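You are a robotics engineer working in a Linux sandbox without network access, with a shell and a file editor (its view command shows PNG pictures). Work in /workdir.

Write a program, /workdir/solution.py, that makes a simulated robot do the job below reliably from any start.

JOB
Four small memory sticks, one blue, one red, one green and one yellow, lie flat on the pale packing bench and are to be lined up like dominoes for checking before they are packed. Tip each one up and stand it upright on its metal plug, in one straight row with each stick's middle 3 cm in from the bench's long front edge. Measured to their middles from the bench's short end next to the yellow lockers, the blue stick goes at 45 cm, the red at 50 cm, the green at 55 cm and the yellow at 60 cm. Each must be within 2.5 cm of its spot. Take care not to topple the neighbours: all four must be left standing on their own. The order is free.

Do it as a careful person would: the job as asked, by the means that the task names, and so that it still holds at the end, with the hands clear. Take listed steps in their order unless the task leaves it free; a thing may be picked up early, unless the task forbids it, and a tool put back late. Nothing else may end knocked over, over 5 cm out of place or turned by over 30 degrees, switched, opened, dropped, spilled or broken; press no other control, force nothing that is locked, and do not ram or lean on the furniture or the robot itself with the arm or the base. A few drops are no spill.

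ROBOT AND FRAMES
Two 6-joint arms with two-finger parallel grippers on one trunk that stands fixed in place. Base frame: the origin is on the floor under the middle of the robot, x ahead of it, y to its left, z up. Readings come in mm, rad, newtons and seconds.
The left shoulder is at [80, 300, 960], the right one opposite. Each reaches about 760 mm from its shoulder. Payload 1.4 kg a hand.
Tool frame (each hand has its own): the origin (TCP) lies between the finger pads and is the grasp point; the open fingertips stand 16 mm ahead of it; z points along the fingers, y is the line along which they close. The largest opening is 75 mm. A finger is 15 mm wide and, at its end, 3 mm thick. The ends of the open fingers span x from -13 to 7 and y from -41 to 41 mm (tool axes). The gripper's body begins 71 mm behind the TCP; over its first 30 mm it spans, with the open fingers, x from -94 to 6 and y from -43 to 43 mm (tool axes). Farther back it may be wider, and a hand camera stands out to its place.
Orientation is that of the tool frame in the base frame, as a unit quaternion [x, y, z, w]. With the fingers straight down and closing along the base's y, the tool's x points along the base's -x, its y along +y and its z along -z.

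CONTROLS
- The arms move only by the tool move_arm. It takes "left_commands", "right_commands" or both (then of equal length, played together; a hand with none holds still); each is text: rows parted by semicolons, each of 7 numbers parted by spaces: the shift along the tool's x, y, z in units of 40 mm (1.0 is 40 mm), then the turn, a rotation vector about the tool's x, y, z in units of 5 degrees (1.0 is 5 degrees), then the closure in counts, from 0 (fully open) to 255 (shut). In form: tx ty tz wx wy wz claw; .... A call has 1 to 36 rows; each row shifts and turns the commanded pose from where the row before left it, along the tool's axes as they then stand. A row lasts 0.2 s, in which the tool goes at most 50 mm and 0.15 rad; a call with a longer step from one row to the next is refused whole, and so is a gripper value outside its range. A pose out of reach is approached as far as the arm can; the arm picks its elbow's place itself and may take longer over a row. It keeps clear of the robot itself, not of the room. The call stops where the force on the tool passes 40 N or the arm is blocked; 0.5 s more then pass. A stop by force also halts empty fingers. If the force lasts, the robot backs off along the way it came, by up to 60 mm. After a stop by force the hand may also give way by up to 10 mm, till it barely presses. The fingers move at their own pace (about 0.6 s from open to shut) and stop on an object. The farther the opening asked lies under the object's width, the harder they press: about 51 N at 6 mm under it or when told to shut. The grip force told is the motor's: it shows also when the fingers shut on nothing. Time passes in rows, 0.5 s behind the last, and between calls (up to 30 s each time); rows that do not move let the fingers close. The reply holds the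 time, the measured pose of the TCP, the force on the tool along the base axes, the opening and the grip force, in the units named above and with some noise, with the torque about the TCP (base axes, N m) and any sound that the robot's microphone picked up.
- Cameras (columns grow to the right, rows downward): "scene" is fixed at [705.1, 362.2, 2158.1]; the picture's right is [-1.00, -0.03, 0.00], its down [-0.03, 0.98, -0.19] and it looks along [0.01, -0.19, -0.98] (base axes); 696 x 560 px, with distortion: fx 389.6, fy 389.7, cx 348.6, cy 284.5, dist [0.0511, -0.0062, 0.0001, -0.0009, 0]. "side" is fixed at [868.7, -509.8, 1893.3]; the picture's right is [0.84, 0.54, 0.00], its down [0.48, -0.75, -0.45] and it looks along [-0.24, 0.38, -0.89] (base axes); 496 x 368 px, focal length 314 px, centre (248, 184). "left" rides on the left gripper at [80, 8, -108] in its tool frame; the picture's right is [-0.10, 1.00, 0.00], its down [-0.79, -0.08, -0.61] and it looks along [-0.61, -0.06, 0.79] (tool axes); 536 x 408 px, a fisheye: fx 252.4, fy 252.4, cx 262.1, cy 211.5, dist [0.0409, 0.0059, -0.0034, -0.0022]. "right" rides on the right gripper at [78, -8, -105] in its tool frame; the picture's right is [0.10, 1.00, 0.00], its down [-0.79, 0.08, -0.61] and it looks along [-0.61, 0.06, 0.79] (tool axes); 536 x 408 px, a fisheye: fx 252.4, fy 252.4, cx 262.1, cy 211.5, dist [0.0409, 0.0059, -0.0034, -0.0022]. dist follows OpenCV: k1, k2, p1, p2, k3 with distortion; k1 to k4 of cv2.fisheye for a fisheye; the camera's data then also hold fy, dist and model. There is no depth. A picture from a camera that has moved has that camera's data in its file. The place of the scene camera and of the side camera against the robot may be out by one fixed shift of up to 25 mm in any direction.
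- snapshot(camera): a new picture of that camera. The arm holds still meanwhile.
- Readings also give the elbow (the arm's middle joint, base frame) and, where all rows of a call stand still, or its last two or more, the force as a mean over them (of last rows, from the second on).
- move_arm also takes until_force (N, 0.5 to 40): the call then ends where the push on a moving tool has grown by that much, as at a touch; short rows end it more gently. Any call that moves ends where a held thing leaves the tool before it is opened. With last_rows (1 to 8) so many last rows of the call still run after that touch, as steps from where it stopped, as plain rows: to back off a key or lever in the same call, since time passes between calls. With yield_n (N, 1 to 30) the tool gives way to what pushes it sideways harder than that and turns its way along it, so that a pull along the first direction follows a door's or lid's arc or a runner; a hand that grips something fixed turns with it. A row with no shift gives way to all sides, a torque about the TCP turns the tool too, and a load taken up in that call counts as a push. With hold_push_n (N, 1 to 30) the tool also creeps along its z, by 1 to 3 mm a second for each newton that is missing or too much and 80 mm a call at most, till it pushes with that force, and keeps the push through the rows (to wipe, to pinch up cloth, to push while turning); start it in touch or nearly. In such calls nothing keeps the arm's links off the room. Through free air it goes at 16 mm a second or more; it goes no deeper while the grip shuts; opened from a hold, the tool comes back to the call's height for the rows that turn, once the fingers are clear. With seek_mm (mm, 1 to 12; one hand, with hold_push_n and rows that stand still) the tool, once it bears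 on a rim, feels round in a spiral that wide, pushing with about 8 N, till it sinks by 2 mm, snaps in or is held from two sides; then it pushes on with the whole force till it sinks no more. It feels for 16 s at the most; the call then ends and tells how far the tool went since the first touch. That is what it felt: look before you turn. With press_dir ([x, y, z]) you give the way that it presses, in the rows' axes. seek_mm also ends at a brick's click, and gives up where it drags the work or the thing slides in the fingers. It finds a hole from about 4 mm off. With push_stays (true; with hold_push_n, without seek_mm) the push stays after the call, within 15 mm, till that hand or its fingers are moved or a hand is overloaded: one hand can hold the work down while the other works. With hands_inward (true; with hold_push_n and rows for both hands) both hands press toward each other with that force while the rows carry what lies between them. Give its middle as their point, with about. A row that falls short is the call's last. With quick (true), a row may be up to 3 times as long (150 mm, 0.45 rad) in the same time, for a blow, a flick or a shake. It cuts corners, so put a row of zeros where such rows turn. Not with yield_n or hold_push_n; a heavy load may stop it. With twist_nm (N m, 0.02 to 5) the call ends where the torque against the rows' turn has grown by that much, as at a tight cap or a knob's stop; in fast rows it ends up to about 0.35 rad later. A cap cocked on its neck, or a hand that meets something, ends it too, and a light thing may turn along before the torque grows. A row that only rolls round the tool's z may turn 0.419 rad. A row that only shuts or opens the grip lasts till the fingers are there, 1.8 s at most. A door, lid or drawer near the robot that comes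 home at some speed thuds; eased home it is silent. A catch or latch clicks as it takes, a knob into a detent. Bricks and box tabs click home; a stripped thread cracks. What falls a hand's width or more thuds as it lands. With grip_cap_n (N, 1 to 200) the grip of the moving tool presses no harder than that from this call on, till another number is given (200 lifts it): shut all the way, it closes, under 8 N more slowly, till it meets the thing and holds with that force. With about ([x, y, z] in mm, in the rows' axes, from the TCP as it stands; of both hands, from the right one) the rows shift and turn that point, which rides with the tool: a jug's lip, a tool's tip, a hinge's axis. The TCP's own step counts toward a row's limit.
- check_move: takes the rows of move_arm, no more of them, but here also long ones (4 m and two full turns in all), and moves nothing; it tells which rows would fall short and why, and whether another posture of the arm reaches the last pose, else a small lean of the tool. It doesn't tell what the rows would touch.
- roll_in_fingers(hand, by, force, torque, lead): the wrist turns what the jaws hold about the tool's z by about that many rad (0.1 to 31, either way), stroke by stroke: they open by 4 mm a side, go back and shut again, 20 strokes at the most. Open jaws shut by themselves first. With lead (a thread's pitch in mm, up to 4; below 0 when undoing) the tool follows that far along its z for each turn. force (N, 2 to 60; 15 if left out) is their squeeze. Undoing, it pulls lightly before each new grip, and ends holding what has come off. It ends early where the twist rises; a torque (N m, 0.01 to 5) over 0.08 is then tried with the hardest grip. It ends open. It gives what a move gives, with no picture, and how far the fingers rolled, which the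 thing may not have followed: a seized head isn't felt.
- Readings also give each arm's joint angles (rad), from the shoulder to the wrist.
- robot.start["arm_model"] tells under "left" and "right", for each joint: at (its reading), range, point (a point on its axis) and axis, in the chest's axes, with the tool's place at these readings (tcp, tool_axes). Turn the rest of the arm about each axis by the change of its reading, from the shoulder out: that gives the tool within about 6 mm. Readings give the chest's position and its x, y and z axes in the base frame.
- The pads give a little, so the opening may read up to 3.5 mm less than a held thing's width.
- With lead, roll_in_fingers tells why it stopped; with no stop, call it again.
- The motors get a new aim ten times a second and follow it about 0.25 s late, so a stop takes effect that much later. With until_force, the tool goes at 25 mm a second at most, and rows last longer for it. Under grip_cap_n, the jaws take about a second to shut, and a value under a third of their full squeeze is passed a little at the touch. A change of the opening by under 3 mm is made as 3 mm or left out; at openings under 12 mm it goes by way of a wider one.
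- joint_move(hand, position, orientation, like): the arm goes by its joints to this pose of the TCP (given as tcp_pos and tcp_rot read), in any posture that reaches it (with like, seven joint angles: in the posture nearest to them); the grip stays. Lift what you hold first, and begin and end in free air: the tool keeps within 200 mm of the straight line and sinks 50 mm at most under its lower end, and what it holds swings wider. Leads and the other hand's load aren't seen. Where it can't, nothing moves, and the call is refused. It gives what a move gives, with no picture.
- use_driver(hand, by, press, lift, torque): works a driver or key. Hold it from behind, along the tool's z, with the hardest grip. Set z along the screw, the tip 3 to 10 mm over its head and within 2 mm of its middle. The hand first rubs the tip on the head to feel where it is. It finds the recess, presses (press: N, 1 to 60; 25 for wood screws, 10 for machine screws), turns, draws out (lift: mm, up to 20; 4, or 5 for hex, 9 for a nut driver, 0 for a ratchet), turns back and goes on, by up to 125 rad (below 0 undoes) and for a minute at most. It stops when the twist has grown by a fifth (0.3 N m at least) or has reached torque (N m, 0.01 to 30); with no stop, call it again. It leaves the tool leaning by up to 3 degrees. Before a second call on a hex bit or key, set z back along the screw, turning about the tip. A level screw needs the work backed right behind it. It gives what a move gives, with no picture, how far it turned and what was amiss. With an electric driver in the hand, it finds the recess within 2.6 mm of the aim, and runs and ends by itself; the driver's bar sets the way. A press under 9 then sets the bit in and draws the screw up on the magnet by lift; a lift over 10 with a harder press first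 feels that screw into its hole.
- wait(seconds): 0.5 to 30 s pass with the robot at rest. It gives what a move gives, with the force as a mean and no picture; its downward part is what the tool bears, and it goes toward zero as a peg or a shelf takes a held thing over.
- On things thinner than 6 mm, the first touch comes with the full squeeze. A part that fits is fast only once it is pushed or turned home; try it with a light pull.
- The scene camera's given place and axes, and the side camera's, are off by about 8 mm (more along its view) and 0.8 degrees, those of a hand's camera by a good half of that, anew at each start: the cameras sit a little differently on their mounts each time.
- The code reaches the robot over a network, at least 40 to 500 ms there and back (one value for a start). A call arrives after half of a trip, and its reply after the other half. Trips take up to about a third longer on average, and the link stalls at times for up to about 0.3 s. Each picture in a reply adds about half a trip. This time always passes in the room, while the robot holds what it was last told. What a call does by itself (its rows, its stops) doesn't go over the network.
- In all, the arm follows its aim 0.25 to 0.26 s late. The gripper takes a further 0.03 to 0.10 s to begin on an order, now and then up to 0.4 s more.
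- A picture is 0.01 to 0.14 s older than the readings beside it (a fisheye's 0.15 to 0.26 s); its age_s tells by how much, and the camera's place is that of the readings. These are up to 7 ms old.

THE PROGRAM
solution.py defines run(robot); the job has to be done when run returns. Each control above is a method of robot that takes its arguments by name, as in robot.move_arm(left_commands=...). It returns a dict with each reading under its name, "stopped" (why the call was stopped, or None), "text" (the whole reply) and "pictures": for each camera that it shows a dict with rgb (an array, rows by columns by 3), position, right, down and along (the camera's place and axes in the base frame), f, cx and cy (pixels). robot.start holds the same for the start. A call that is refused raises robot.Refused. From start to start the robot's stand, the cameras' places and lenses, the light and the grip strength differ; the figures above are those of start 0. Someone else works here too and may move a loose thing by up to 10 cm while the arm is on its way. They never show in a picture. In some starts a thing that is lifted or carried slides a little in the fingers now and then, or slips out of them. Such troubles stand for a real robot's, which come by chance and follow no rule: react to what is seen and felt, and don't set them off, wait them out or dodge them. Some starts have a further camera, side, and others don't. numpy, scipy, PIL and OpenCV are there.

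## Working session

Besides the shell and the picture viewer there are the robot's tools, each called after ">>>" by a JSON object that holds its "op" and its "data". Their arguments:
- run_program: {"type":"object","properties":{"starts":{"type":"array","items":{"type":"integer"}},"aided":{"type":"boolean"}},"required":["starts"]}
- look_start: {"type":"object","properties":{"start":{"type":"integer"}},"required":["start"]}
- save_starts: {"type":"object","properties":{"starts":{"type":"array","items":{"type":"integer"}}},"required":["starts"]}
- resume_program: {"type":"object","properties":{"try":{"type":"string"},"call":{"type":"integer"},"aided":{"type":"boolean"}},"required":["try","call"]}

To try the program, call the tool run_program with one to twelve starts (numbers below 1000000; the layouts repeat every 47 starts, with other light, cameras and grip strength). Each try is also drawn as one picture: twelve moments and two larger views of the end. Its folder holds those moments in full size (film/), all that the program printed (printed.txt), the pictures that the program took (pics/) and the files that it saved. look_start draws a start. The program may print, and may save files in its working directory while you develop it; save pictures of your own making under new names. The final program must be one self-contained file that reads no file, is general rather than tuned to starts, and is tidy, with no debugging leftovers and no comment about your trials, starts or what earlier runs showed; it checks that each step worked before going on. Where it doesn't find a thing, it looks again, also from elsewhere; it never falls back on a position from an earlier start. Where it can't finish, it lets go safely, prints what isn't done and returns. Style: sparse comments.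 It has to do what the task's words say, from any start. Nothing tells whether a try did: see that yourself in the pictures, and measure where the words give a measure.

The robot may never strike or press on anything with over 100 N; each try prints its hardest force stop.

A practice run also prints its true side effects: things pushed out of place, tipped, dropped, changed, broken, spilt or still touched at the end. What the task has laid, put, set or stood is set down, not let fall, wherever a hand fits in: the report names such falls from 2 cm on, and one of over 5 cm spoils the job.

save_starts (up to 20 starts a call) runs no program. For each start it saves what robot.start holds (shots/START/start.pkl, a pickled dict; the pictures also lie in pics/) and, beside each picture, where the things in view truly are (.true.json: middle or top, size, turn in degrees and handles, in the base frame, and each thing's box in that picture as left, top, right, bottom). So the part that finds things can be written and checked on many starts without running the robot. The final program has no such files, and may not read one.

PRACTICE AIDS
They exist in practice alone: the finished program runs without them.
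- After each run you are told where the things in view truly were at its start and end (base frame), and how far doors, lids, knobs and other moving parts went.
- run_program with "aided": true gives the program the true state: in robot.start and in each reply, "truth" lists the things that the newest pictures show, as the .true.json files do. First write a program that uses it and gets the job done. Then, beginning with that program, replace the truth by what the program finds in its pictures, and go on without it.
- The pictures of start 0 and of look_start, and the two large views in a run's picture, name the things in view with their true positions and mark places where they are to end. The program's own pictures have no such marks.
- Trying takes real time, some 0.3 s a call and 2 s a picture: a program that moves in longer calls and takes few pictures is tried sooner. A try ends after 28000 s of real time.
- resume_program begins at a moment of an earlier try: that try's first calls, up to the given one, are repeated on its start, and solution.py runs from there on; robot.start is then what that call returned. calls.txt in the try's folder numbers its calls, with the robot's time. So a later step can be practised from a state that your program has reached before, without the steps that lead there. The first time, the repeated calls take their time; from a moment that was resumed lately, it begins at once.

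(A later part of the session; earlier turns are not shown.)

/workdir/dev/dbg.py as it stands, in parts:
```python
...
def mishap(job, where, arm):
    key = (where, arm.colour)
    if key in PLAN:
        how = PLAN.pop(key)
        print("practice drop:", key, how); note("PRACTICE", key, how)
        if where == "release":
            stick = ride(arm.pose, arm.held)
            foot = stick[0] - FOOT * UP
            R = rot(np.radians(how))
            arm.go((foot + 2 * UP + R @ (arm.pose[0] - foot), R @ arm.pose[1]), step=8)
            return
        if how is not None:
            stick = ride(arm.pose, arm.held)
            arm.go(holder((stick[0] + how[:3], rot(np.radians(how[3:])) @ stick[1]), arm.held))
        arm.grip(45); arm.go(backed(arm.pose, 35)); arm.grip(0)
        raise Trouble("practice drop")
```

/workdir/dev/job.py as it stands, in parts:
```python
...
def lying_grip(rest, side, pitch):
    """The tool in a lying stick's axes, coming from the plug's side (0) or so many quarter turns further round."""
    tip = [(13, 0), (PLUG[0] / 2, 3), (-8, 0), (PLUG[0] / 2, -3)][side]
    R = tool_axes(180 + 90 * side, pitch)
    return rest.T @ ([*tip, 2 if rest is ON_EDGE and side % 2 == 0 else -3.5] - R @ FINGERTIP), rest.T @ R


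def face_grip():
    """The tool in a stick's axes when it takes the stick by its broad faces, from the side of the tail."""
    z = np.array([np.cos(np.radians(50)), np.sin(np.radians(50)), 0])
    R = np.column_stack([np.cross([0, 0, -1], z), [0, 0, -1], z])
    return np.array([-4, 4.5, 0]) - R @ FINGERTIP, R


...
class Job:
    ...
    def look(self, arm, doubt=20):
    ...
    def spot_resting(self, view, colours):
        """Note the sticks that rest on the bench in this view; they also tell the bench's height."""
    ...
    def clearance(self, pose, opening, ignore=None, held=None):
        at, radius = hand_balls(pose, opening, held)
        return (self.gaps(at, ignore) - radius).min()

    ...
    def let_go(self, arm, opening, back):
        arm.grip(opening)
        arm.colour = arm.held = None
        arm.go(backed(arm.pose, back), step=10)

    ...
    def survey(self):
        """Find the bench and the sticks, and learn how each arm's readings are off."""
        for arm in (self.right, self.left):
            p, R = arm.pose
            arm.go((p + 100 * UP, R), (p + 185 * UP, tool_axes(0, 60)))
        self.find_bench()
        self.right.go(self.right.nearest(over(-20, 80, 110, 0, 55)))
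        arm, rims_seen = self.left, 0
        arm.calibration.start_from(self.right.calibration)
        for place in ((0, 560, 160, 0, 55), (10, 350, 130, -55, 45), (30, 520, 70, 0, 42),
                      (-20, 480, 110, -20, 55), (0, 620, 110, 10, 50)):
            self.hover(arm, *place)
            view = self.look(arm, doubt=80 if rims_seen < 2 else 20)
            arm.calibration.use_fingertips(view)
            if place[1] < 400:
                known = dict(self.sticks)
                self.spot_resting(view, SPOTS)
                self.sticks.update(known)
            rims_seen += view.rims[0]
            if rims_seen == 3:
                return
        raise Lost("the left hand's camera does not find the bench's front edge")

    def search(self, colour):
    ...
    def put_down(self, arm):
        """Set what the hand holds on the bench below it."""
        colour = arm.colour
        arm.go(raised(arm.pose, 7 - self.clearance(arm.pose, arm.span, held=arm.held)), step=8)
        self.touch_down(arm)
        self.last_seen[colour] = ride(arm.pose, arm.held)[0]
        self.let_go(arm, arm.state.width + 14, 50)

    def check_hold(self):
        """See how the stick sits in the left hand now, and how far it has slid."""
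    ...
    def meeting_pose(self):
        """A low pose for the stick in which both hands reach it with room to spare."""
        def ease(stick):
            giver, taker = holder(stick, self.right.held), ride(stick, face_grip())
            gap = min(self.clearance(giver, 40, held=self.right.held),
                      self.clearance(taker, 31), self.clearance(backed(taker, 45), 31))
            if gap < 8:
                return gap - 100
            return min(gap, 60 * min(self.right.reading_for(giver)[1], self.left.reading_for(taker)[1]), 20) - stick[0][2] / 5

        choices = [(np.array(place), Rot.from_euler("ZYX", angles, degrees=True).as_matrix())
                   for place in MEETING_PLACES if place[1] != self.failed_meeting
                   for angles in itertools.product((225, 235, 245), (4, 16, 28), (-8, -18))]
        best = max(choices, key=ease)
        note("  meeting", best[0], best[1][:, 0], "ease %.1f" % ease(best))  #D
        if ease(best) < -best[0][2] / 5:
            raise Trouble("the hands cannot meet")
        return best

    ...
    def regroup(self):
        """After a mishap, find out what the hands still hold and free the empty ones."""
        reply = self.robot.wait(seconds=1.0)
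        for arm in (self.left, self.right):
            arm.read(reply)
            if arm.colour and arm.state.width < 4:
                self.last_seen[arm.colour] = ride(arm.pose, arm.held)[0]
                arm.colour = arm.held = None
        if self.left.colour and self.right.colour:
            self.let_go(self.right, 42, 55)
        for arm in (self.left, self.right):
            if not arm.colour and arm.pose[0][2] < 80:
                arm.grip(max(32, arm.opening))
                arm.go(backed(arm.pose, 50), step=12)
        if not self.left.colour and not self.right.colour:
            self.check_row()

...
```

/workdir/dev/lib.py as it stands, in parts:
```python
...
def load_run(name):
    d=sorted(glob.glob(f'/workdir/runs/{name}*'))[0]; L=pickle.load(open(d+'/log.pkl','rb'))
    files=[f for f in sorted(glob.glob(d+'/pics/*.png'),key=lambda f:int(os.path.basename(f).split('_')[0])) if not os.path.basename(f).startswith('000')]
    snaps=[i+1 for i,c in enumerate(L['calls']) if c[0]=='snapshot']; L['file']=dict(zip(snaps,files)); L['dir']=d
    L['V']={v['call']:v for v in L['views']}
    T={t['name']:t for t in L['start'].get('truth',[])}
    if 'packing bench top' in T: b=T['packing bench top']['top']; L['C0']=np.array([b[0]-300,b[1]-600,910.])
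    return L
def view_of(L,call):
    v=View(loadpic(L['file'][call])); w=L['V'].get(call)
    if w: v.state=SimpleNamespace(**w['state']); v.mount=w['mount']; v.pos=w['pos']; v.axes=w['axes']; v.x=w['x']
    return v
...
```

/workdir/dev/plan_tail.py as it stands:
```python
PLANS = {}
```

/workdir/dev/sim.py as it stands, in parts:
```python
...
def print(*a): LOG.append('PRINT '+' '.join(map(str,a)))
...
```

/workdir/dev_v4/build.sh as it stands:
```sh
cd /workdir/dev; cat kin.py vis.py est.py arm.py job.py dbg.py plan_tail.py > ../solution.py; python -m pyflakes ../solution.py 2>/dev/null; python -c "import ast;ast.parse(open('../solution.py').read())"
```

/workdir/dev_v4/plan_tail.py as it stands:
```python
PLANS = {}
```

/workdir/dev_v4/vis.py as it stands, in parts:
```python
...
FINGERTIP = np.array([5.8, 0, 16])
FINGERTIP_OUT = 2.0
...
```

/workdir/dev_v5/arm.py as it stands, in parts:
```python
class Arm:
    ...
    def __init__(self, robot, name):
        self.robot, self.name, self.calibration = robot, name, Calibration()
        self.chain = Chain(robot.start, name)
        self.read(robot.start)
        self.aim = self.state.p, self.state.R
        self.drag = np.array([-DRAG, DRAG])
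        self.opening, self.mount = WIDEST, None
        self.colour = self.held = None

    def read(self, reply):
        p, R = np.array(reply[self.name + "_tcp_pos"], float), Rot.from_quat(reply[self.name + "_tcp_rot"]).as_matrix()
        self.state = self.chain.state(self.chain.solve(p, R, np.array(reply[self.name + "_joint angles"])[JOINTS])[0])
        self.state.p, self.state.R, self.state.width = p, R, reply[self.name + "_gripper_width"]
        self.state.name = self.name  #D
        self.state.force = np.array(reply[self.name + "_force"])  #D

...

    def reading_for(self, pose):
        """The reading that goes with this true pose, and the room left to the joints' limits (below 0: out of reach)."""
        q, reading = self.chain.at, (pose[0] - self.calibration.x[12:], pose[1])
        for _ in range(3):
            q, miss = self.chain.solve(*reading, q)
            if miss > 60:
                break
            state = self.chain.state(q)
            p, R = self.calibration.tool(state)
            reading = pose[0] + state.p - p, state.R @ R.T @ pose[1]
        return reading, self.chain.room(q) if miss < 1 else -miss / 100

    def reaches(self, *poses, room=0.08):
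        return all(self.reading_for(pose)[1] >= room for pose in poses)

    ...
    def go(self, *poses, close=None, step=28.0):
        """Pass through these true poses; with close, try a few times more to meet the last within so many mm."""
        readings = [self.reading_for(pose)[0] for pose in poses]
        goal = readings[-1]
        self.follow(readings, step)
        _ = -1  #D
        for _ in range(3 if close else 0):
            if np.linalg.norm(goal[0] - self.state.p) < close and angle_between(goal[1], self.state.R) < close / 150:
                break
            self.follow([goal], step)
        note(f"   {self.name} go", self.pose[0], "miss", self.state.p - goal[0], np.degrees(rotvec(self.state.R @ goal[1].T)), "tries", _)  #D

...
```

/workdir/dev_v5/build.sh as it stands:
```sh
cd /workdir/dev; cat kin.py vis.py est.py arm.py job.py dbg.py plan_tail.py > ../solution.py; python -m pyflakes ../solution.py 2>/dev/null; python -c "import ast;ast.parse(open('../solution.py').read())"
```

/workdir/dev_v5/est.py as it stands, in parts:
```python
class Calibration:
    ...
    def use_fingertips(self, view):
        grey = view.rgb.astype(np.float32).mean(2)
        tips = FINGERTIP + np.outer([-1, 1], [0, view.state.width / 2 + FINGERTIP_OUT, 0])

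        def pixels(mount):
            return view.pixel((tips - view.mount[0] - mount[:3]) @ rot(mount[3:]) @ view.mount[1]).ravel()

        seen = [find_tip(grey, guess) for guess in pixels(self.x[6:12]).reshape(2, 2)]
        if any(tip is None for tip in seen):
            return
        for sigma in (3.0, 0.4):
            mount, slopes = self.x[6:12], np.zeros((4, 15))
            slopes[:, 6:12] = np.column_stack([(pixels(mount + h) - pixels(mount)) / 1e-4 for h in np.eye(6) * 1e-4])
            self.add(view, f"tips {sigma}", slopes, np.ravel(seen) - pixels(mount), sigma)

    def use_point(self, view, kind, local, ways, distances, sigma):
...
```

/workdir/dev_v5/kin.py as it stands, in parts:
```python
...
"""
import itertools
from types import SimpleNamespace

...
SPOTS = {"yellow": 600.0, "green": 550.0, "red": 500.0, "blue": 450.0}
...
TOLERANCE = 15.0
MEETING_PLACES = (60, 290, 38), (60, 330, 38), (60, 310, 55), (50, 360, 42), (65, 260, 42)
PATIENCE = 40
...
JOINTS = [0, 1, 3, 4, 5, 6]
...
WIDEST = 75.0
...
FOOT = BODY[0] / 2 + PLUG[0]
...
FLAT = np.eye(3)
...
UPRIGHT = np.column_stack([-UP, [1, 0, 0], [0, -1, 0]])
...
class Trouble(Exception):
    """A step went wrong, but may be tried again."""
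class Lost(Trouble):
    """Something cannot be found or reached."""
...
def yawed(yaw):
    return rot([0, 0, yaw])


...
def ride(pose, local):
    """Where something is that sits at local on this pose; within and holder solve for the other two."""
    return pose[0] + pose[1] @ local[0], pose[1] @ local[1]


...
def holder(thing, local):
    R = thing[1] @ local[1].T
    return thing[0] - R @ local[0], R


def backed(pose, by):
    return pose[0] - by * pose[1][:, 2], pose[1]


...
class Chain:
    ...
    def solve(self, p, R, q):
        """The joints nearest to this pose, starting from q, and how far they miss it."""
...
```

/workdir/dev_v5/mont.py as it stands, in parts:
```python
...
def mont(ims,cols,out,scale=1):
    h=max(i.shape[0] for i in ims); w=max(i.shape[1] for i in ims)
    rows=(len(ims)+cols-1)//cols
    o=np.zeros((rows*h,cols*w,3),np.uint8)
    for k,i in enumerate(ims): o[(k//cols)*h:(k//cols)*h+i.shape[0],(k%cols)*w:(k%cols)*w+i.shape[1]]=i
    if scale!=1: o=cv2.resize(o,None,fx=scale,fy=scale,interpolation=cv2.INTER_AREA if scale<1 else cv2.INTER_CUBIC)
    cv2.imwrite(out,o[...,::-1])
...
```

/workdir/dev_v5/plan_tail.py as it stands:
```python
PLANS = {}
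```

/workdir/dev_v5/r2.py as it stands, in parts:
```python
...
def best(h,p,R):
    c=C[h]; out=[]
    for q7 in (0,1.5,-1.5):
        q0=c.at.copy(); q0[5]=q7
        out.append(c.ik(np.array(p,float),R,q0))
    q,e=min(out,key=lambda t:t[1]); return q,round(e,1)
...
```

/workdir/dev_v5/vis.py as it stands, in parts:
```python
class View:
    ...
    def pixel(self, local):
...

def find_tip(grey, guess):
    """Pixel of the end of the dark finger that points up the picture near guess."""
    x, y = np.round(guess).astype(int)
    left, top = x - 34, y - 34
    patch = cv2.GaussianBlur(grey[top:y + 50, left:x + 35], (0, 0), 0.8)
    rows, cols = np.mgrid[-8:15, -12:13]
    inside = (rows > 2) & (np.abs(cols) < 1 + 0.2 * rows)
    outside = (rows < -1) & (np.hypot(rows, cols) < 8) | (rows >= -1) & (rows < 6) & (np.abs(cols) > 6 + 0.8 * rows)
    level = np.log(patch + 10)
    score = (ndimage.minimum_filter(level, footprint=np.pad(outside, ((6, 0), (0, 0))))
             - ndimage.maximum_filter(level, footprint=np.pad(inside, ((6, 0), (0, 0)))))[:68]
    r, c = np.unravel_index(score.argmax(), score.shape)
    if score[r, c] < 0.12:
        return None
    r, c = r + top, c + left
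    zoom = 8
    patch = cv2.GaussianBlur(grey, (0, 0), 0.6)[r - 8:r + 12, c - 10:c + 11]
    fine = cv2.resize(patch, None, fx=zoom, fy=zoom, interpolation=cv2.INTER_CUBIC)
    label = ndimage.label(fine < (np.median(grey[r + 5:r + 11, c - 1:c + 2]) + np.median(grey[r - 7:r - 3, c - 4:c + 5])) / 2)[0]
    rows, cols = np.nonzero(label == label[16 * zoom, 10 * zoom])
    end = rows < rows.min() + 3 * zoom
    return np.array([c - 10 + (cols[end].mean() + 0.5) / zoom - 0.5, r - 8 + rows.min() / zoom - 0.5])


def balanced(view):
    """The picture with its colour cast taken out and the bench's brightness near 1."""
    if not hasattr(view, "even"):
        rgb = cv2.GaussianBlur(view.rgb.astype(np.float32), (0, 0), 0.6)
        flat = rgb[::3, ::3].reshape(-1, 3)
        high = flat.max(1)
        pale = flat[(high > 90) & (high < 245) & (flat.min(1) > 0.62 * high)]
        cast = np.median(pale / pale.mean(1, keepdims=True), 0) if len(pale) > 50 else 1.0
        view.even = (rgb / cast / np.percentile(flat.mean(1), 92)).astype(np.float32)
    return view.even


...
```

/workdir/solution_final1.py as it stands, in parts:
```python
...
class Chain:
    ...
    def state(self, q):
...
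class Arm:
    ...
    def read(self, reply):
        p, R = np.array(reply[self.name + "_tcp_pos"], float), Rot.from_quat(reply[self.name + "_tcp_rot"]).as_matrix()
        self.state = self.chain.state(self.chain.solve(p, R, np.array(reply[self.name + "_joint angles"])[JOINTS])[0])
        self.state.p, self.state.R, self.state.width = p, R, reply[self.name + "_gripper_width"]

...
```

```bash
cd /workdir/dev; python - <<'EOF'
s=open('vis.py').read()
a=s.index('def find_tip('); b=s.index('def balanced(')
open('old_tip.py','w').write(s[a:b])
new='''def find_tips(grey, guesses):
    """Pixels of the ends of the two dark fingers, which point up the picture and miss their guesses alike."""
    rows, cols = np.mgrid[-14:15, -12:13]
    inside = (rows > 2) & (np.abs(cols) < 1 + 0.2 * rows)
    outside = (rows < -1) & (np.hypot(rows, cols) < 8) | (rows >= -1) & (rows < 6) & (np.abs(cols) > 6 + 0.8 * rows)
    level = np.log(cv2.GaussianBlur(grey, (0, 0), 0.8) + 10)
    score = cv2.erode(level, outside.astype(np.uint8)) - cv2.dilate(level, inside.astype(np.uint8))
    corners = np.round(guesses).astype(int) - 30
    first, second = (score[y:y + 61, x:x + 61] for x, y in corners)
    tips = []
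    for own, other, corner in ((first, second, corners[0]), (second, first, corners[1])):
        paired = own * (ndimage.maximum_filter(other, (11, 21)) > 0.12)
        if paired.max() < 0.12:
            return None
        tips.append(tip_near(grey, *(corner + np.unravel_index(paired.argmax(), paired.shape)[::-1])))
    misses = np.array(tips) - guesses
    return np.array(tips) if (np.abs(misses[0] - misses[1]) < [11, 6]).all() else None


def tip_near(grey, c, r, zoom=8):
    patch = cv2.GaussianBlur(grey, (0, 0), 0.6)[r - 8:r + 12, c - 10:c + 11]
    fine = cv2.resize(patch, None, fx=zoom, fy=zoom, interpolation=cv2.INTER_CUBIC)
    label = ndimage.label(fine < (np.median(grey[r + 5:r + 11, c - 1:c + 2]) + np.median(grey[r - 7:r - 3, c - 4:c + 5])) / 2)[0]
    rows, cols = np.nonzero(label == label[16 * zoom, 10 * zoom])
    end = rows < rows.min() + 3 * zoom
    return np.array([c - 10 + (cols[end].mean() + 0.5) / zoom - 0.5, r - 8 + rows.min() / zoom - 0.5])


'''
open('vis.py','w').write(s[:a]+new+s[b:])
EOF
cat > t37.py <<'EOF'
from lib import *
exec(open('old_tip.py').read())
R=[]
for d in sorted(glob.glob('/workdir/runs/0*')):
    if not os.path.exists(d+'/log.pkl') or int(os.path.basename(d)[:3])<8: continue
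    try: L=load_run(os.path.basename(d))
    except Exception as e: continue
    for c in sorted(L['V'])[:5]:
        if c not in L['file']: continue
        v=view_of(L,c)
        if v.state.width<70: continue
        grey=v.rgb.astype(np.float32).mean(2)
        tips=FINGERTIP+np.outer([-1,1],[0,v.state.width/2+FINGERTIP_OUT,0])
        g=v.pixel((tips-v.mount[0])@v.mount[1])
        old=[find_tip(grey,x) for x in g]; new=find_tips(grey,g)
        o=np.array([x if x is not None else [np.nan]*2 for x in old])-g
        n=(new if new is not None else np.full((2,2),np.nan))-g
        R.append(np.r_[o.ravel(),n.ravel()])
        if not np.abs(o-n).max()<0.3: print(os.path.basename(d),c,v.state.name,'old',o.ravel(),'new',n.ravel())
R=np.array(R); print(len(R)); n=R[:,4:]; n=n[~np.isnan(n[:,0])]
print('mean',n.mean(0),'sd',n.std(0),'max',np.abs(n).max(0)); d=n[:,2:]-n[:,:2]; print('diff',d.mean(0),d.std(0),np.abs(d).max(0))
EOF
time python t37.py
```

```text
008_start0 5 right old [ 8.31  5.12 -4.44  4.48] new [nan nan nan nan]
008_start0 7 right old [ 8.54  4.58 -4.44  4.07] new [nan nan nan nan]
010_start0 5 right old [ 8.47  4.93 -4.59  4.43] new [nan nan nan nan]
010_start0 7 right old [ 8.32  4.76 -4.49  4.17] new [nan nan nan nan]
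011_start3 15 left old [-36.07  22.05   1.08  -5.38] new [ 6.08 -6.58  1.08 -5.38]
012_start10 13 left old [-33.96  13.53   1.99  -8.6 ] new [ 0.62 -8.47  1.99 -8.6 ]
012_start14 13 left old [-35.48  23.47  11.2   -2.08] new [ 9.97 -2.53 11.2  -2.08]
012_start7 5 right old [ 9.53 -0.03 -4.05 -1.79] new [nan nan nan nan]
012_start7 7 right old [ 9.93  0.37 -3.94 -1.28] new [nan nan nan nan]
012_start7 13 left old [-36.78  18.74  -0.11  -3.29] new [ 1.79 -3.51 -0.11 -3.29]
012_start8 17 left old [-37.89  27.1    0.38   4.86] new [3.32 3.6  0.38 4.86]
012_start9 11 left old [-10.59   2.28    nan    nan] new [nan nan nan nan]
013_start16 11 left old [ 0.63 -3.83   nan   nan] new [nan nan nan nan]
013_start21 19 left old [-38.32  23.23  -1.71   4.03] new [ 3.54  2.73 -1.71  4.03]
013_start23 15 left old [-36.98  29.1    5.91   7.49] new [4.51 6.35 5.91 7.49]
014_start16 15 left old [ 1.88 -3.63   nan   nan] new [nan nan nan nan]
014_start16 17 left old [-35.75  19.52   6.9   -6.03] new [ 1.07 -4.61  6.9  -6.03]
014_start24 13 left old [-36.34  27.14  12.49   2.32] new [ 6.54  2.77 12.49  2.32]
015_start28 13 left old [-2.39  4.87   nan   nan] new [nan nan nan nan]
015_start36 15 left old [ 1.46 -9.54 -5.62 -1.38] new [nan nan nan nan]
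016_start39 13 left old [-37.49  22.48  -6.02   5.85] new [-2.64  4.98 -6.02  5.85]
016_start40 11 left old [-8.05 10.08  5.55  5.74] new [nan nan nan nan]
016_start41 5 right old [-7.83  2.11  6.4   3.85] new [nan nan nan nan]
016_start41 7 right old [-8.09  1.77  6.05  3.65] new [nan nan nan nan]
016_start41 17 left old [-36.39  26.38  -0.33   8.44] new [ 2.52  7.5  -0.33  8.44]
016_start43 13 left old [-38.23  24.95  -2.77   4.67] new [ 0.26  4.08 -2.77  4.67]
016_start44 11 left old [2.8  7.38  nan  nan] new [nan nan nan nan]
016_start45 13 left old [ -7.22 -11.08   2.6  -11.05] new [nan nan nan nan]
017_start19 13 left old [-0.13 -2.28 -3.36  3.97] new [nan nan nan nan]
017_start24 15 left old [-36.23  27.35  12.45   1.91] new [ 6.44  2.48 12.45  1.91]
019_start52 11 left old [  0.45   5.42 -38.91  18.21] new [nan nan nan nan]
329
mean [-0.97 -0.   -0.21  0.09] sd [5.12 4.87 5.39 4.83] max [14.6  13.3  12.49 13.67]
diff [0.76 0.09] [4.64 0.98] [10.47  5.24]
real	0m13.057s
user	0m11.147s
sys	0m0.368s
```

```bash
cd /workdir/dev; sed -i 's/maximum_filter(other, (11, 21))/maximum_filter(other, (11, 41))/; s/< \[11, 6\]).all()/< [20, 4]).all()/' vis.py; python t37.py
```

```text
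011_start3 15 left old [-36.07  22.05   1.08  -5.38] new [ 6.08 -6.58  1.08 -5.38]
011_start4 15 left old [-1.8  -4.52  1.4  -0.28] new [nan nan nan nan]
012_start10 13 left old [-33.96  13.53   1.99  -8.6 ] new [ 0.62 -8.47  1.99 -8.6 ]
012_start13 11 left old [ 4.96 -4.74  8.23 -9.98] new [nan nan nan nan]
012_start14 13 left old [-35.48  23.47  11.2   -2.08] new [ 9.97 -2.53 11.2  -2.08]
012_start7 13 left old [-36.78  18.74  -0.11  -3.29] new [ 1.79 -3.51 -0.11 -3.29]
012_start8 17 left old [-37.89  27.1    0.38   4.86] new [3.32 3.6  0.38 4.86]
012_start9 11 left old [-10.59   2.28    nan    nan] new [nan nan nan nan]
013_start16 11 left old [ 0.63 -3.83   nan   nan] new [nan nan nan nan]
013_start21 19 left old [-38.32  23.23  -1.71   4.03] new [ 3.54  2.73 -1.71  4.03]
013_start23 15 left old [-36.98  29.1    5.91   7.49] new [4.51 6.35 5.91 7.49]
014_start16 15 left old [ 1.88 -3.63   nan   nan] new [nan nan nan nan]
014_start16 17 left old [-35.75  19.52   6.9   -6.03] new [ 1.07 -4.61  6.9  -6.03]
014_start24 13 left old [-36.34  27.14  12.49   2.32] new [ 6.54  2.77 12.49  2.32]
015_start28 13 left old [-2.39  4.87   nan   nan] new [nan nan nan nan]
015_start36 15 left old [ 1.46 -9.54 -5.62 -1.38] new [nan nan nan nan]
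016_start39 13 left old [-37.49  22.48  -6.02   5.85] new [-2.64  4.98 -6.02  5.85]
016_start40 11 left old [-8.05 10.08  5.55  5.74] new [nan nan nan nan]
016_start41 17 left old [-36.39  26.38  -0.33   8.44] new [ 2.52  7.5  -0.33  8.44]
016_start43 13 left old [-38.23  24.95  -2.77   4.67] new [ 0.26  4.08 -2.77  4.67]
016_start44 11 left old [2.8  7.38  nan  nan] new [nan nan nan nan]
017_start19 13 left old [-0.13 -2.28 -3.36  3.97] new [nan nan nan nan]
017_start24 15 left old [-36.23  27.35  12.45   1.91] new [ 6.44  2.48 12.45  1.91]
019_start52 11 left old [  0.45   5.42 -38.91  18.21] new [nan nan nan nan]
329
mean [-0.87  0.07 -0.27  0.15] sd [5.27 4.87 5.36 4.82] max [14.6  13.3  12.49 13.67]
diff [0.6  0.08] [5.11 0.92] [14.23  3.4 ]
```

```bash
cd /workdir/dev; cat > t38.py <<'EOF'
from lib import *
n=0
for d in sorted(glob.glob('/workdir/runs/0*')):
    if not os.path.exists(d+'/log.pkl') or int(os.path.basename(d)[:3])<8: continue
    try: L=load_run(os.path.basename(d))
    except Exception as e: continue
    G={'left':[],'right':[]}
    for c in sorted(L['V'])[:5]:
        if c not in L['file']: continue
        v=view_of(L,c)
        if v.state.width<70: continue
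        grey=v.rgb.astype(np.float32).mean(2)
        tips=FINGERTIP+np.outer([-1,1],[0,v.state.width/2+FINGERTIP_OUT,0])
        g=v.pixel((tips-v.mount[0])@v.mount[1]); new=find_tips(grey,g)
        if new is not None: G[v.state.name].append(np.r_[c,(new-g).ravel()])
    for k,a in G.items():
        a=np.array(a); n+=1
        if len(a)<2 or np.ptp(a[:,1:],axis=0).max()>1.6: print(os.path.basename(d),k,a.round(1).tolist())
print(n)
EOF
python t38.py
```

```text
010_start1 left [[11.0, -3.9, -4.2, -0.1, -2.6], [13.0, -3.9, -4.4, 6.6, -4.2]]
011_start5 left [[11.0, 4.6, -0.4, -0.2, 1.3], [13.0, 4.5, -0.7, -2.8, 1.2], [15.0, 4.7, -0.4, -2.8, 1.3]]
012_start10 left [[11.0, -1.2, -8.5, 2.2, -9.1], [13.0, 0.6, -8.5, 2.0, -8.6], [17.0, -1.1, -8.3, 2.1, -8.9]]
012_start15 left [[11.0, 7.4, 4.6, 2.6, 5.6], [13.0, 6.0, 4.2, -2.4, 5.1], [15.0, 5.7, 4.0, -2.9, 4.6]]
012_start4 left [[11.0, -2.2, -0.1, 0.5, 0.1], [13.0, -1.2, -1.0, 1.2, -0.5], [15.0, -0.4, -0.7, 2.4, -0.4]]
013_start21 left [[13.0, 3.0, 3.0, 3.3, 4.3], [19.0, 3.5, 2.7, -1.7, 4.0], [23.0, 2.9, 2.7, -2.9, 4.0]]
013_start23 left [[11.0, 5.7, 6.6, 11.3, 4.7], [15.0, 4.5, 6.3, 5.9, 7.5], [17.0, 5.8, 6.2, 6.7, 7.1]]
014_start20 left [[11.0, 4.9, -6.5, 1.8, -5.1], [13.0, 3.4, -6.3, 0.7, -4.8], [19.0, 5.1, -6.4, 2.3, -4.8]]
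014_start21 left [[11.0, 3.0, 3.2, 3.2, 4.5], [13.0, 2.3, 2.7, -2.9, 4.1], [15.0, 3.7, 2.2, -2.0, 3.2]]
015_start30 left [[11.0, -4.3, -3.7, -2.6, -3.8], [13.0, -2.5, -4.7, -1.8, -3.8], [15.0, -4.1, -3.2, -2.4, -3.4]]
015_start31 left [[11.0, 1.8, 8.3, 2.9, 8.8], [13.0, 1.5, 8.4, -2.3, 8.8], [15.0, 2.1, 9.0, -1.9, 9.4]]
015_start36 left [[11.0, -5.4, -1.0, 4.2, -4.4], [17.0, -5.3, -1.4, -6.0, -1.9]]
132
```

```bash
cd /workdir/dev; cat > t39.py <<'EOF'
from lib import *
rows, cols = np.mgrid[-14:15, -12:13]
inside = (rows > 2) & (np.abs(cols) < 1 + 0.2 * rows)
outside = (rows < -1) & (np.hypot(rows, cols) < 8) | (rows >= -1) & (rows < 6) & (np.abs(cols) > 6 + 0.8 * rows)
S=[];ims=[]
for d in sorted(glob.glob('/workdir/runs/0*')):
    if not os.path.exists(d+'/log.pkl') or int(os.path.basename(d)[:3])<8: continue
    try: L=load_run(os.path.basename(d))
    except Exception as e: continue
    G={'left':[],'right':[]}
    for c in sorted(L['V'])[:5]:
        if c not in L['file']: continue
        v=view_of(L,c)
        if v.state.width<70: continue
        grey=v.rgb.astype(np.float32).mean(2)
        tips=FINGERTIP+np.outer([-1,1],[0,v.state.width/2+FINGERTIP_OUT,0])
        g=v.pixel((tips-v.mount[0])@v.mount[1]); new=find_tips(grey,g)
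        level = np.log(cv2.GaussianBlur(grey, (0, 0), 0.8) + 10)
        score = cv2.erode(level, outside.astype(np.uint8)) - cv2.dilate(level, inside.astype(np.uint8))
        if new is not None:
            sc=[score[int(y)-4:int(y)+5,int(x)-4:int(x)+5].max() for x,y in new]
            G[v.state.name].append((np.r_[c,(new-g).ravel(),min(sc)],v,new))
    for k,a_ in G.items():
        a=np.array([x[0] for x in a_]); ref=np.median(a[:,1:5],0) if len(a)>2 else a[-1,1:5]
        for i,x in enumerate(a):
            dev=np.abs(x[1:5]-ref); S.append((k=='left',i,dev.max(),x[5]))
            if dev.max()>2.3:
                v,new=a_[i][1:]; p=new[dev.argmax()//2].astype(int); im=cv2.resize(v.rgb[p[1]-25:p[1]+25,p[0]-25:p[0]+25],None,fx=5,fy=5,interpolation=cv2.INTER_CUBIC); cv2.circle(im,(127,127),2,(255,0,0),-1); ims.append(im); print(os.path.basename(d),x)
S=np.array(S)
for l,i in ((0,0),(0,1),(1,0),(1,1),(1,2)):
    k=(S[:,0]==l)&(S[:,1]==i); print(l,i,k.sum(),np.percentile(S[k,3],[0,5,25,50,100]))
mont(ims,5,'../m1.png')
EOF
python t39.py
```

```text
010_start1 [11.   -3.87 -4.22 -0.14 -2.59  0.85]
011_start5 [11.    4.62 -0.43 -0.18  1.33  0.2 ]
012_start15 [11.    7.41  4.59  2.62  5.63  0.22]
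013_start21 [13.    3.05  3.    3.28  4.33  0.18]
013_start23 [11.    5.67  6.56 11.3   4.67  0.14]
014_start21 [11.    3.02  3.22  3.15  4.49  0.28]
015_start31 [11.    1.85  8.34  2.92  8.8   0.13]
015_start36 [11.   -5.35 -0.98  4.23 -4.38  0.11]
0 0 66 [0.59 0.74 0.79 0.82 1.16]
0 1 66 [0.6  0.78 0.82 0.9  1.1 ]
1 0 66 [0.11 0.18 0.34 0.83 1.06]
1 1 66 [0.19 0.24 0.28 0.3  1.09]
1 2 54 [0.74 0.8  0.91 0.94 1.1 ]
```

View /workdir/m1.png

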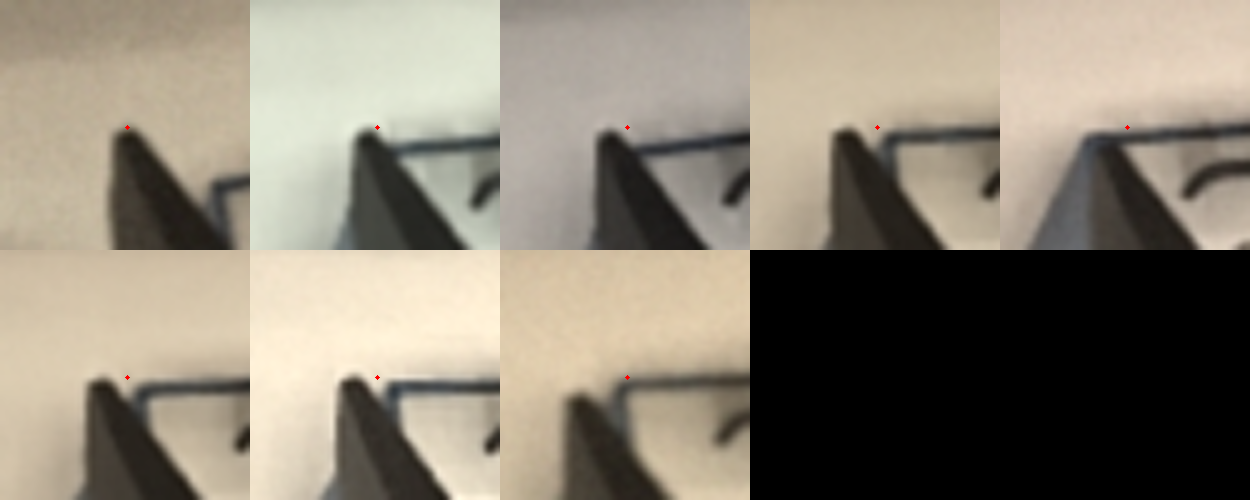

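```bash
cd /workdir/dev; python - <<'EOF'
import re
def sub(f,a,b):
    s=open(f).read(); assert s.count(a)==1,(f,a,s.count(a)); open(f,'w').write(s.replace(a,b))
sub('vis.py','''        paired = own * (ndimage.maximum_filter(other, (11, 41)) > 0.12)
        if paired.max() < 0.12:''','''        paired = own * (ndimage.maximum_filter(other, (11, 41)) > 0.4)
        if paired.max() < 0.4:''')
sub('est.py','''        grey = view.rgb.astype(np.float32).mean(2)
        tips = FINGERTIP''','''        tips = FINGERTIP''')
sub('est.py','''        seen = [find_tip(grey, guess) for guess in pixels(self.x[6:12]).reshape(2, 2)]
        if any(tip is None for tip in seen):
            return
''','''        seen = find_tips(view.rgb.astype(np.float32).mean(2), pixels(np.zeros(6)).reshape(2, 2))
        if seen is None:
            return False
''')
sub('est.py','''np.ravel(seen) - pixels(mount), sigma)
''','''seen.ravel() - pixels(mount), sigma)
        return True
''')
sub('job.py','''        arm, rims_seen = self.left, 0
''','''        arm, rims_seen, tips_seen = self.left, 0, 0
''')
sub('job.py','''            view = self.look(arm, doubt=80 if rims_seen < 2 else 20)
            arm.calibration.use_fingertips(view)
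''','''            view = self.look(arm, doubt=80 if rims_seen < 2 else 20)
            tips_seen += arm.calibration.use_fingertips(view)
''')
sub('job.py','''            if rims_seen == 3:
                return
        raise Lost("the left hand's camera does not find the bench's front edge")
''','''            if rims_seen >= 3 and tips_seen:
                break
        if rims_seen < 3:
            raise Lost("the left hand's camera does not find the bench's front edge")
''')
# stops
sub('arm.py','''        self.opening, self.mount = WIDEST, None
''','''        self.opening, self.mount, self.halted = WIDEST, None, False
''')
sub('arm.py','''        self.state = self.chain.state(self.chain.solve(p, R, np.array(reply[self.name + "_joint angles"])[JOINTS])[0])
''','''        self.joints = np.array(reply[self.name + "_joint angles"])
        self.state = self.chain.state(self.chain.solve(p, R, self.joints[JOINTS])[0])
''')
sub('arm.py','''                self.aim = self.state.p, self.state.R
                raise Trouble(f"the {self.name} arm was held up ({reply['stopped'] or 'out of reach'})")
''','''                self.halted = True
                raise Trouble(f"the {self.name} arm was held up ({reply['stopped'] or 'out of reach'})")

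    def renew_aim(self):
        """A stop leaves the commanded pose unknown; a joint move to where the tool is sets it again."""
        self.aim, self.halted = (self.state.p, self.state.R), False
        if self.chain.room(self.state.q) > 0.03:
            with contextlib.suppress(self.robot.Refused):
                self.read(self.robot.joint_move(hand=self.name, position=self.aim[0].tolist(), like=self.joints.tolist(),
                                                orientation=Rot.from_matrix(self.aim[1]).as_quat().tolist()))
''')
sub('kin.py','import itertools\n','import contextlib\nimport itertools\n')
sub('job.py','''        reply = self.robot.wait(seconds=1.0)
        for arm in (self.left, self.right):
            arm.read(reply)
''','''        reply, halted = self.robot.wait(seconds=1.0), self.left.halted or self.right.halted
        for arm in (self.left, self.right):
            arm.read(reply)
            if halted:
                arm.renew_aim()
''')
sub('job.py','''        self.let_go(arm, arm.state.width + 14, 50)
''','''        self.let_go(arm, arm.state.width + 14, 50)
        self.spot_resting(self.look(arm), [colour])
''')
EOF
python t38.py
cat > t40.py <<'EOF'
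from lib import *
import copy
class R_:
    pass
def job_at(L,call):
    r=R_(); r.start=L['start']; job=Job(r)
    for a in (job.left,job.right):
        a.calibration.x=[v for v in L['views'] if v['state']['name']==a.name and v['call']<=call][-1]['x'].copy()
    return job
def elbow(arm,pose):
    reading,room=arm.reading_for(pose); return arm.chain.solve(*reading,arm.chain.at)[0][2],room
if __name__=='__main__':
  for name in sys.argv[1:]:
    L=load_run(name); job=job_at(L,40)
    g=lying_grip(FLAT,0,58); job.right.held=(-g[1].T@g[0],g[1].T)
    for label,st in (('first',{c:(np.array([59,y,4.6]),yawed(np.radians(200))) for c,y in (('green',203),('red',153),('blue',103))}),
                     ('last',{c:(np.array([30,SPOTS[c],FOOT]),UPRIGHT) for c in ('yellow','green','red')})):
        job.sticks=st; out=[]
        for place in itertools.product((45,52,60),(290,320,350),(38,48)):
            for angles in itertools.product((225,235,245),(4,16,28,36),(-8,-18)):
                stick=np.array(place,float),Rot.from_euler("ZYX",angles,degrees=True).as_matrix()
                giver,taker=holder(stick,job.right.held),ride(stick,face_grip())
                gap=min(job.clearance(giver,40,held=job.right.held),job.clearance(taker,31),job.clearance(backed(taker,45),31))
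                if gap<12: continue
                out.append((*place,*angles,gap,*elbow(job.left,taker),*elbow(job.right,giver)))
        out=np.array(out); ok=(out[:,8]>0.2)&(out[:,10]>0.2); o=out[ok]
        print(name,label,len(out),ok.sum())
        for x in (45,52,60):
            k=o[o[:,0]==x]; k=k[np.argsort(-np.minimum(k[:,7],k[:,9]))][:3]; print(k)
EOF
time python t40.py 019_start104 019_start52
```

```text
010_start1 left [[11.0, -3.9, -4.2, -0.1, -2.6]]
011_start5 left [[15.0, 4.7, -0.4, -2.8, 1.3]]
012_start12 left [[15.0, -4.7, -6.1, -1.1, -6.6]]
012_start13 left [[15.0, 6.0, -4.9, 0.1, -4.9]]
012_start15 left [[15.0, 5.7, 4.0, -2.9, 4.6]]
012_start4 left [[11.0, -2.2, -0.1, 0.5, 0.1], [15.0, -0.4, -0.7, 2.4, -0.4]]
012_start9 left [[15.0, -9.4, 2.0, -6.7, 1.1]]
013_start16 left [[19.0, 1.3, -3.5, 7.1, -4.7]]
013_start21 left [[23.0, 2.9, 2.7, -2.9, 4.0]]
013_start23 left [[17.0, 5.8, 6.2, 6.7, 7.1]]
014_start16 left [[19.0, 1.8, -3.6, 7.7, -4.9]]
014_start21 left [[15.0, 3.7, 2.2, -2.0, 3.2]]
015_start28 left [[21.0, -2.5, 5.0, -8.4, 5.1]]
015_start31 left [[15.0, 2.1, 9.0, -1.9, 9.4]]
015_start33 left [[19.0, -1.7, -1.2, -4.1, -1.2]]
015_start36 left [[17.0, -5.3, -1.4, -6.0, -1.9]]
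016_start40 left [[19.0, -8.1, 10.4, -5.6, 10.1]]
016_start44 left [[15.0, 2.7, 7.2, 0.4, 7.2]]
016_start49 left [[15.0, 4.1, 8.2, 9.2, 8.2]]
019_start52 left [[15.0, 0.6, 4.8, -1.4, 5.8]]
132
019_start104 first 286 158
[[ 45.   350.    38.   235.    28.    -8.    20.32   1.23   0.65   1.35   0.9 ]
 [ 45.   350.    48.   235.    28.    -8.    30.32   1.21   0.65   1.32   0.9 ]
 [ 45.   350.    38.   235.    36.    -8.    14.75   1.2    0.75   1.54   0.85]]
[[ 52.   350.    38.   235.    28.    -8.    19.14   1.17   0.65   1.3    0.9 ]
 [ 52.   350.    48.   235.    28.    -8.    26.39   1.15   0.65   1.27   0.9 ]
 [ 52.   290.    48.   245.    28.    -8.    16.39   1.27   0.91   1.12   0.67]]
[[ 60.   350.    38.   235.    28.    -8.    13.59   1.1    0.64   1.24   0.9 ]
 [ 60.   350.    48.   235.    28.    -8.    21.81   1.08   0.64   1.21   0.9 ]
 [ 60.   290.    48.   245.    28.    -8.    15.61   1.22   0.9    1.05   0.66]]
019_start104 last 181 114
[[ 45.   350.    48.   235.    28.    -8.    17.4    1.21   0.65   1.32   0.9 ]
 [ 45.   350.    38.   235.    36.    -8.    14.75   1.2    0.75   1.54   0.85]
 [ 45.   290.    48.   245.    28.    -8.    18.03   1.32   0.91   1.18   0.67]]
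[[ 52.   350.    48.   235.    28.    -8.    17.23   1.15   0.65   1.27   0.9 ]
 [ 52.   290.    48.   245.    28.    -8.    16.39   1.27   0.91   1.12   0.67]
 [ 52.   320.    38.   235.    28.    -8.    19.14   1.12   0.69   1.35   0.86]]
[[ 60.   350.    48.   235.    28.    -8.    17.23   1.08   0.64   1.21   0.9 ]
 [ 60.   290.    48.   245.    28.    -8.    16.01   1.22   0.9    1.05   0.66]
 [ 60.   320.    38.   235.    28.    -8.    13.59   1.04   0.69   1.3    0.85]]
019_start52 first 286 266
[[ 45.   350.    38.   235.    36.    -8.    14.75   1.67   0.81   1.8    0.88]
 [ 45.   320.    38.   235.    28.    -8.    20.32   1.66   0.76   1.67   0.88]
 [ 45.   350.    48.   235.    36.    -8.    17.43   1.65   0.81   1.78   0.88]]
[[ 52.   320.    38.   235.    28.    -8.    19.14   1.62   0.75   1.64   0.88]
 [ 52.   320.    48.   235.    28.    -8.    26.39   1.6    0.75   1.61   0.88]
 [ 52.   350.    38.   235.    28.    -8.    19.14   1.67   0.7    1.59   0.93]]
[[ 60.   320.    38.   235.    28.    -8.    13.59   1.58   0.75   1.59   0.87]
 [ 60.   320.    48.   235.    28.    -8.    21.81   1.56   0.75   1.57   0.87]
 [ 60.   350.    38.   235.    28.    -8.    13.59   1.62   0.7    1.54   0.92]]
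019_start52 last 181 181
[[ 45.   350.    38.   235.    36.    -8.    14.75   1.67   0.81   1.8    0.88]
 [ 45.   320.    38.   235.    28.    -8.    20.32   1.66   0.76   1.67   0.88]
 [ 45.   350.    48.   235.    36.    -8.    17.43   1.65   0.81   1.78   0.88]]
[[ 52.   320.    38.   235.    28.    -8.    19.14   1.62   0.75   1.64   0.88]
 [ 52.   320.    48.   235.    28.    -8.    26.39   1.6    0.75   1.61   0.88]
 [ 52.   290.    38.   235.    28.    -8.    19.14   1.56   0.8    1.67   0.83]]
[[ 60.   320.    38.   235.    28.    -8.    13.59   1.58   0.75   1.59   0.87]
 [ 60.   320.    48.   235.    28.    -8.    21.81   1.56   0.75   1.57   0.87]
 [ 60.   350.    48.   235.    28.    -8.    17.23   1.6    0.7    1.52   0.92]]
real	0m10.598s
user	0m10.605s
sys	0m0.051s
```

```bash
cd /workdir/dev; python - <<'EOF'
def sub(f,a,b):
    s=open(f).read(); assert s.count(a)==1,(f,a,s.count(a)); open(f,'w').write(s.replace(a,b))
sub('kin.py','MEETING_PLACES = (60, 290, 38), (60, 330, 38), (60, 310, 55),','MEETING_PLACES = (60, 290, 38), (60, 330, 38), (50, 290, 39), (50, 330, 39), (60, 310, 55),')
sub('arm.py','''    def reading_for(self, pose):
        """The reading that goes with this true pose, and the room left to the joints' limits (below 0: out of reach)."""
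''','''    def plan(self, pose):
        """For this true pose: the reading, the elbow's bend, and the room to the joints' limits (below 0: out of reach)."""
''')
sub('arm.py','''        return reading, self.chain.room(q) if miss < 1 else -miss / 100
''','''        return SimpleNamespace(reading=reading, bend=q[2], room=self.chain.room(q) if miss < 1 else -miss / 100)
''')
sub('arm.py','self.reading_for(pose)[1] >= room','self.plan(pose).room >= room')
sub('arm.py','[self.reading_for(pose)[0] for pose','[self.plan(pose).reading for pose')
sub('job.py','''        """A low pose for the stick in which both hands reach it with room to spare."""
''','''        """A low pose for the stick with room for both hands. An arm is steadier the more its elbow is bent."""
''')
sub('job.py','''            if gap < 8:
                return gap - 100
            return min(gap, 60 * min(self.right.reading_for(giver)[1], self.left.reading_for(taker)[1]), 20) - stick[0][2] / 5
''','''            if gap < 8:
                return -np.inf
            right, left = self.right.plan(giver), self.left.plan(taker)
            if min(right.room, left.room) < 0:
                return -np.inf
            return min(gap, 60 * right.room, 60 * left.room, 20) + 25 * min(right.bend, left.bend, 1.1) - stick[0][2] / 5
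''')
sub('job.py','''        if ease(best) < -best[0][2] / 5:
''','''        if ease(best) == -np.inf:
''')
sub('job.py','''"ease %.1f" % ease(best))  #D''','''"ease %.1f" % ease(best), "bend", self.left.plan(ride(best, face_grip())).bend)  #D''')
EOF
grep -n reading_for *.py | grep -v '^t[0-9]\|^x\|^r[0-9]'
cat > t41.py <<'EOF'
from t40 import *
import time
for name in sys.argv[1:]:
    L=load_run(name); job=job_at(L,40)
    for pitch in (58,46):
      g=lying_grip(FLAT,0,pitch); job.right.held=(-g[1].T@g[0],g[1].T)
      for label,st in (('first',{c:(np.array([59,y,4.6]),yawed(np.radians(200))) for c,y in (('green',203),('red',153),('blue',103))}),
                     ('last',{c:(np.array([30,SPOTS[c],FOOT]),UPRIGHT) for c in ('yellow','green','red')})):
        job.sticks=st
        for job.failed_meeting in (None,290):
            t=time.time(); b=job.meeting_pose(); print(name,pitch,label,job.failed_meeting,Rot.from_matrix(b[1]).as_euler('ZYX',degrees=True)%360,'%.1fs'%(time.time()-t))
EOF
python t41.py 019_start104 019_start52 016_start47 | paste - -
```

```text
sim.py:131:        r=arm.reading_for(arm.nearest(over(*place)))[0]; q=arm.chain.solve(*r,arm.chain.at)[0]; arm.state=arm.chain.state(q); arm.state.width=arm.opening=35; arm.state.force=0; arm.aim=arm.state.p,arm.state.R
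  meeting [ 50 330  39] [-0.51 -0.72 -0.47] ease 39.7 bend 1.1520527936806935	019_start104 58 first None [235.  28. 352.] 0.8s
  meeting [ 50 330  39] [-0.51 -0.72 -0.47] ease 39.7 bend 1.1520527936806935	019_start104 58 first 290 [235.  28. 352.] 0.6s
  meeting [ 50 290  39] [-0.51 -0.72 -0.47] ease 38.5 bend 1.0537328310874672	019_start104 58 last None [235.  28. 352.] 0.6s
  meeting [ 50 330  39] [-0.51 -0.72 -0.47] ease 37.3 bend 1.1520527936806935	019_start104 58 last 290 [235.  28. 352.] 0.4s
  meeting [ 50 290  39] [-0.55 -0.79 -0.28] ease 39.7 bend 1.1299490382696982	019_start104 46 first None [235.  16. 352.] 0.7s
  meeting [ 50 330  39] [-0.55 -0.79 -0.28] ease 39.7 bend 1.2170840077686678	019_start104 46 first 290 [235.  16. 352.] 0.5s
  meeting [ 50 290  39] [-0.55 -0.79 -0.28] ease 37.0 bend 0.9905955333646522	019_start104 46 last None [235.  16. 342.] 0.4s
  meeting [ 50 330  39] [-0.51 -0.72 -0.47] ease 32.2 bend 1.1520527936806935	019_start104 46 last 290 [235.  28. 352.] 0.3s
  meeting [ 60 290  38] [-0.68 -0.68 -0.28] ease 39.9 bend 1.3479644565005098	019_start52 58 first None [225.  16. 352.] 0.7s
  meeting [ 60 330  38] [-0.68 -0.68 -0.28] ease 39.9 bend 1.4114356021866323	019_start52 58 first 290 [225.  16. 352.] 0.6s
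  meeting [ 60 290  38] [-0.68 -0.68 -0.28] ease 39.9 bend 1.3479644565005098	019_start52 58 last None [225.  16. 352.] 0.5s
  meeting [ 60 330  38] [-0.62 -0.62 -0.47] ease 39.9 bend 1.354501534450346	019_start52 58 last 290 [225.  28. 352.] 0.3s
  meeting [ 60 290  38] [-0.68 -0.68 -0.28] ease 39.9 bend 1.3479644565005098	019_start52 46 first None [225.  16. 352.] 0.6s
  meeting [ 60 330  38] [-0.68 -0.68 -0.28] ease 39.9 bend 1.4114356021866323	019_start52 46 first 290 [225.  16. 352.] 0.5s
  meeting [ 60 290  38] [-0.68 -0.68 -0.28] ease 39.9 bend 1.3479644565005098	019_start52 46 last None [225.  16. 352.] 0.4s
  meeting [ 60 330  38] [-0.62 -0.62 -0.47] ease 39.9 bend 1.354501534450346	019_start52 46 last 290 [225.  28. 352.] 0.3s
  meeting [ 60 290  38] [-0.55 -0.79 -0.28] ease 39.9 bend 1.288736713856353	016_start47 58 first None [235.  16. 352.] 0.7s
  meeting [ 60 330  38] [-0.68 -0.68 -0.28] ease 39.9 bend 1.114111359931031	016_start47 58 first 290 [225.  16. 352.] 0.6s
  meeting [ 60 290  38] [-0.55 -0.79 -0.28] ease 39.9 bend 1.1727678538098738	016_start47 58 last None [235.  16. 342.] 0.5s
  meeting [ 50 360  42] [-0.62 -0.62 -0.47] ease 38.6 bend 1.0785496599740823	016_start47 58 last 290 [225.  28. 342.] 0.4s
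  meeting [ 60 330  38] [-0.68 -0.68 -0.28] ease 39.9 bend 1.114111359931031	016_start47 46 first None [225.  16. 352.] 0.7s
  meeting [ 60 330  38] [-0.68 -0.68 -0.28] ease 39.9 bend 1.114111359931031	016_start47 46 first 290 [225.  16. 352.] 0.5s
  meeting [ 50 290  39] [-0.55 -0.79 -0.28] ease 39.7 bend 1.2442895500578983	016_start47 46 last None [235.  16. 342.] 0.5s
  meeting [ 50 360  42] [-0.62 -0.62 -0.47] ease 38.6 bend 1.0785496599740823	016_start47 46 last 290 [225.  28. 342.] 0.3s
```

```bash
cd /workdir/dev; cat plans.py p3.txt; sed -i 's/arm.reading_for(arm.nearest(over(\*place)))\[0\]/arm.plan(arm.nearest(over(*place))).reading/' sim.py; python - <<'EOF'
s=open('dbg.py').read()
s=s.replace('''        if where == "release":
''','''        if isinstance(how, str):
            r = job.robot.move_arm(left_commands=";".join(["0 0 -0.2 0 0 0 %d" % round(255 * (1 - job.left.opening / WIDEST))] * 5), until_force=0.5)
            job.left.read(r); job.left.halted = True
            raise Trouble("practice stop")
        if where == "release":
''')
open('dbg.py','w').write(s)
EOF
```

```text
import pickle,sys,numpy as np
P=eval(open(sys.argv[1]).read()) if len(sys.argv)>1 else {}
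out={}
for n,p in P.items():
    s=pickle.load(open(f'/workdir/shots/{n}/start.pkl','rb'))
    out[round(float(np.sum(s['pictures']['scene']['position'])),1)]=p
open('plan_tail.py','w').write('PLANS = '+repr(out)+'\n')
{19:{("release","red"):(0,16,0),("taken","yellow"):None},
 20:{("meeting","green"):(0,0,0,0,0,-60),("release","blue"):(9,0,0)},
 24:{("release","yellow"):(9,0,0),("meeting","red"):(0,0,8,-25,25,0)},
 38:{("meeting","yellow"):None,("taken","red"):None},
}
```

```bash
cd /workdir/dev; ls ../shots | tr '\n' ' '; echo '{13:{("meeting","green"):"stop"}}' > p4.txt; python plans.py p4.txt; sh build.sh; cat plan_tail.py
```

```text
0 1 10 11 12 13 14 15 16 17 18 19 2 20 21 22 23 24 25 26 27 28 29 3 30 31 32 33 34 35 36 37 38 39 4 40 41 42 43 44 45 46 47 48 49 5 6 7 8 9 PLANS = {2659.3: {('meeting', 'green'): 'stop'}}
```

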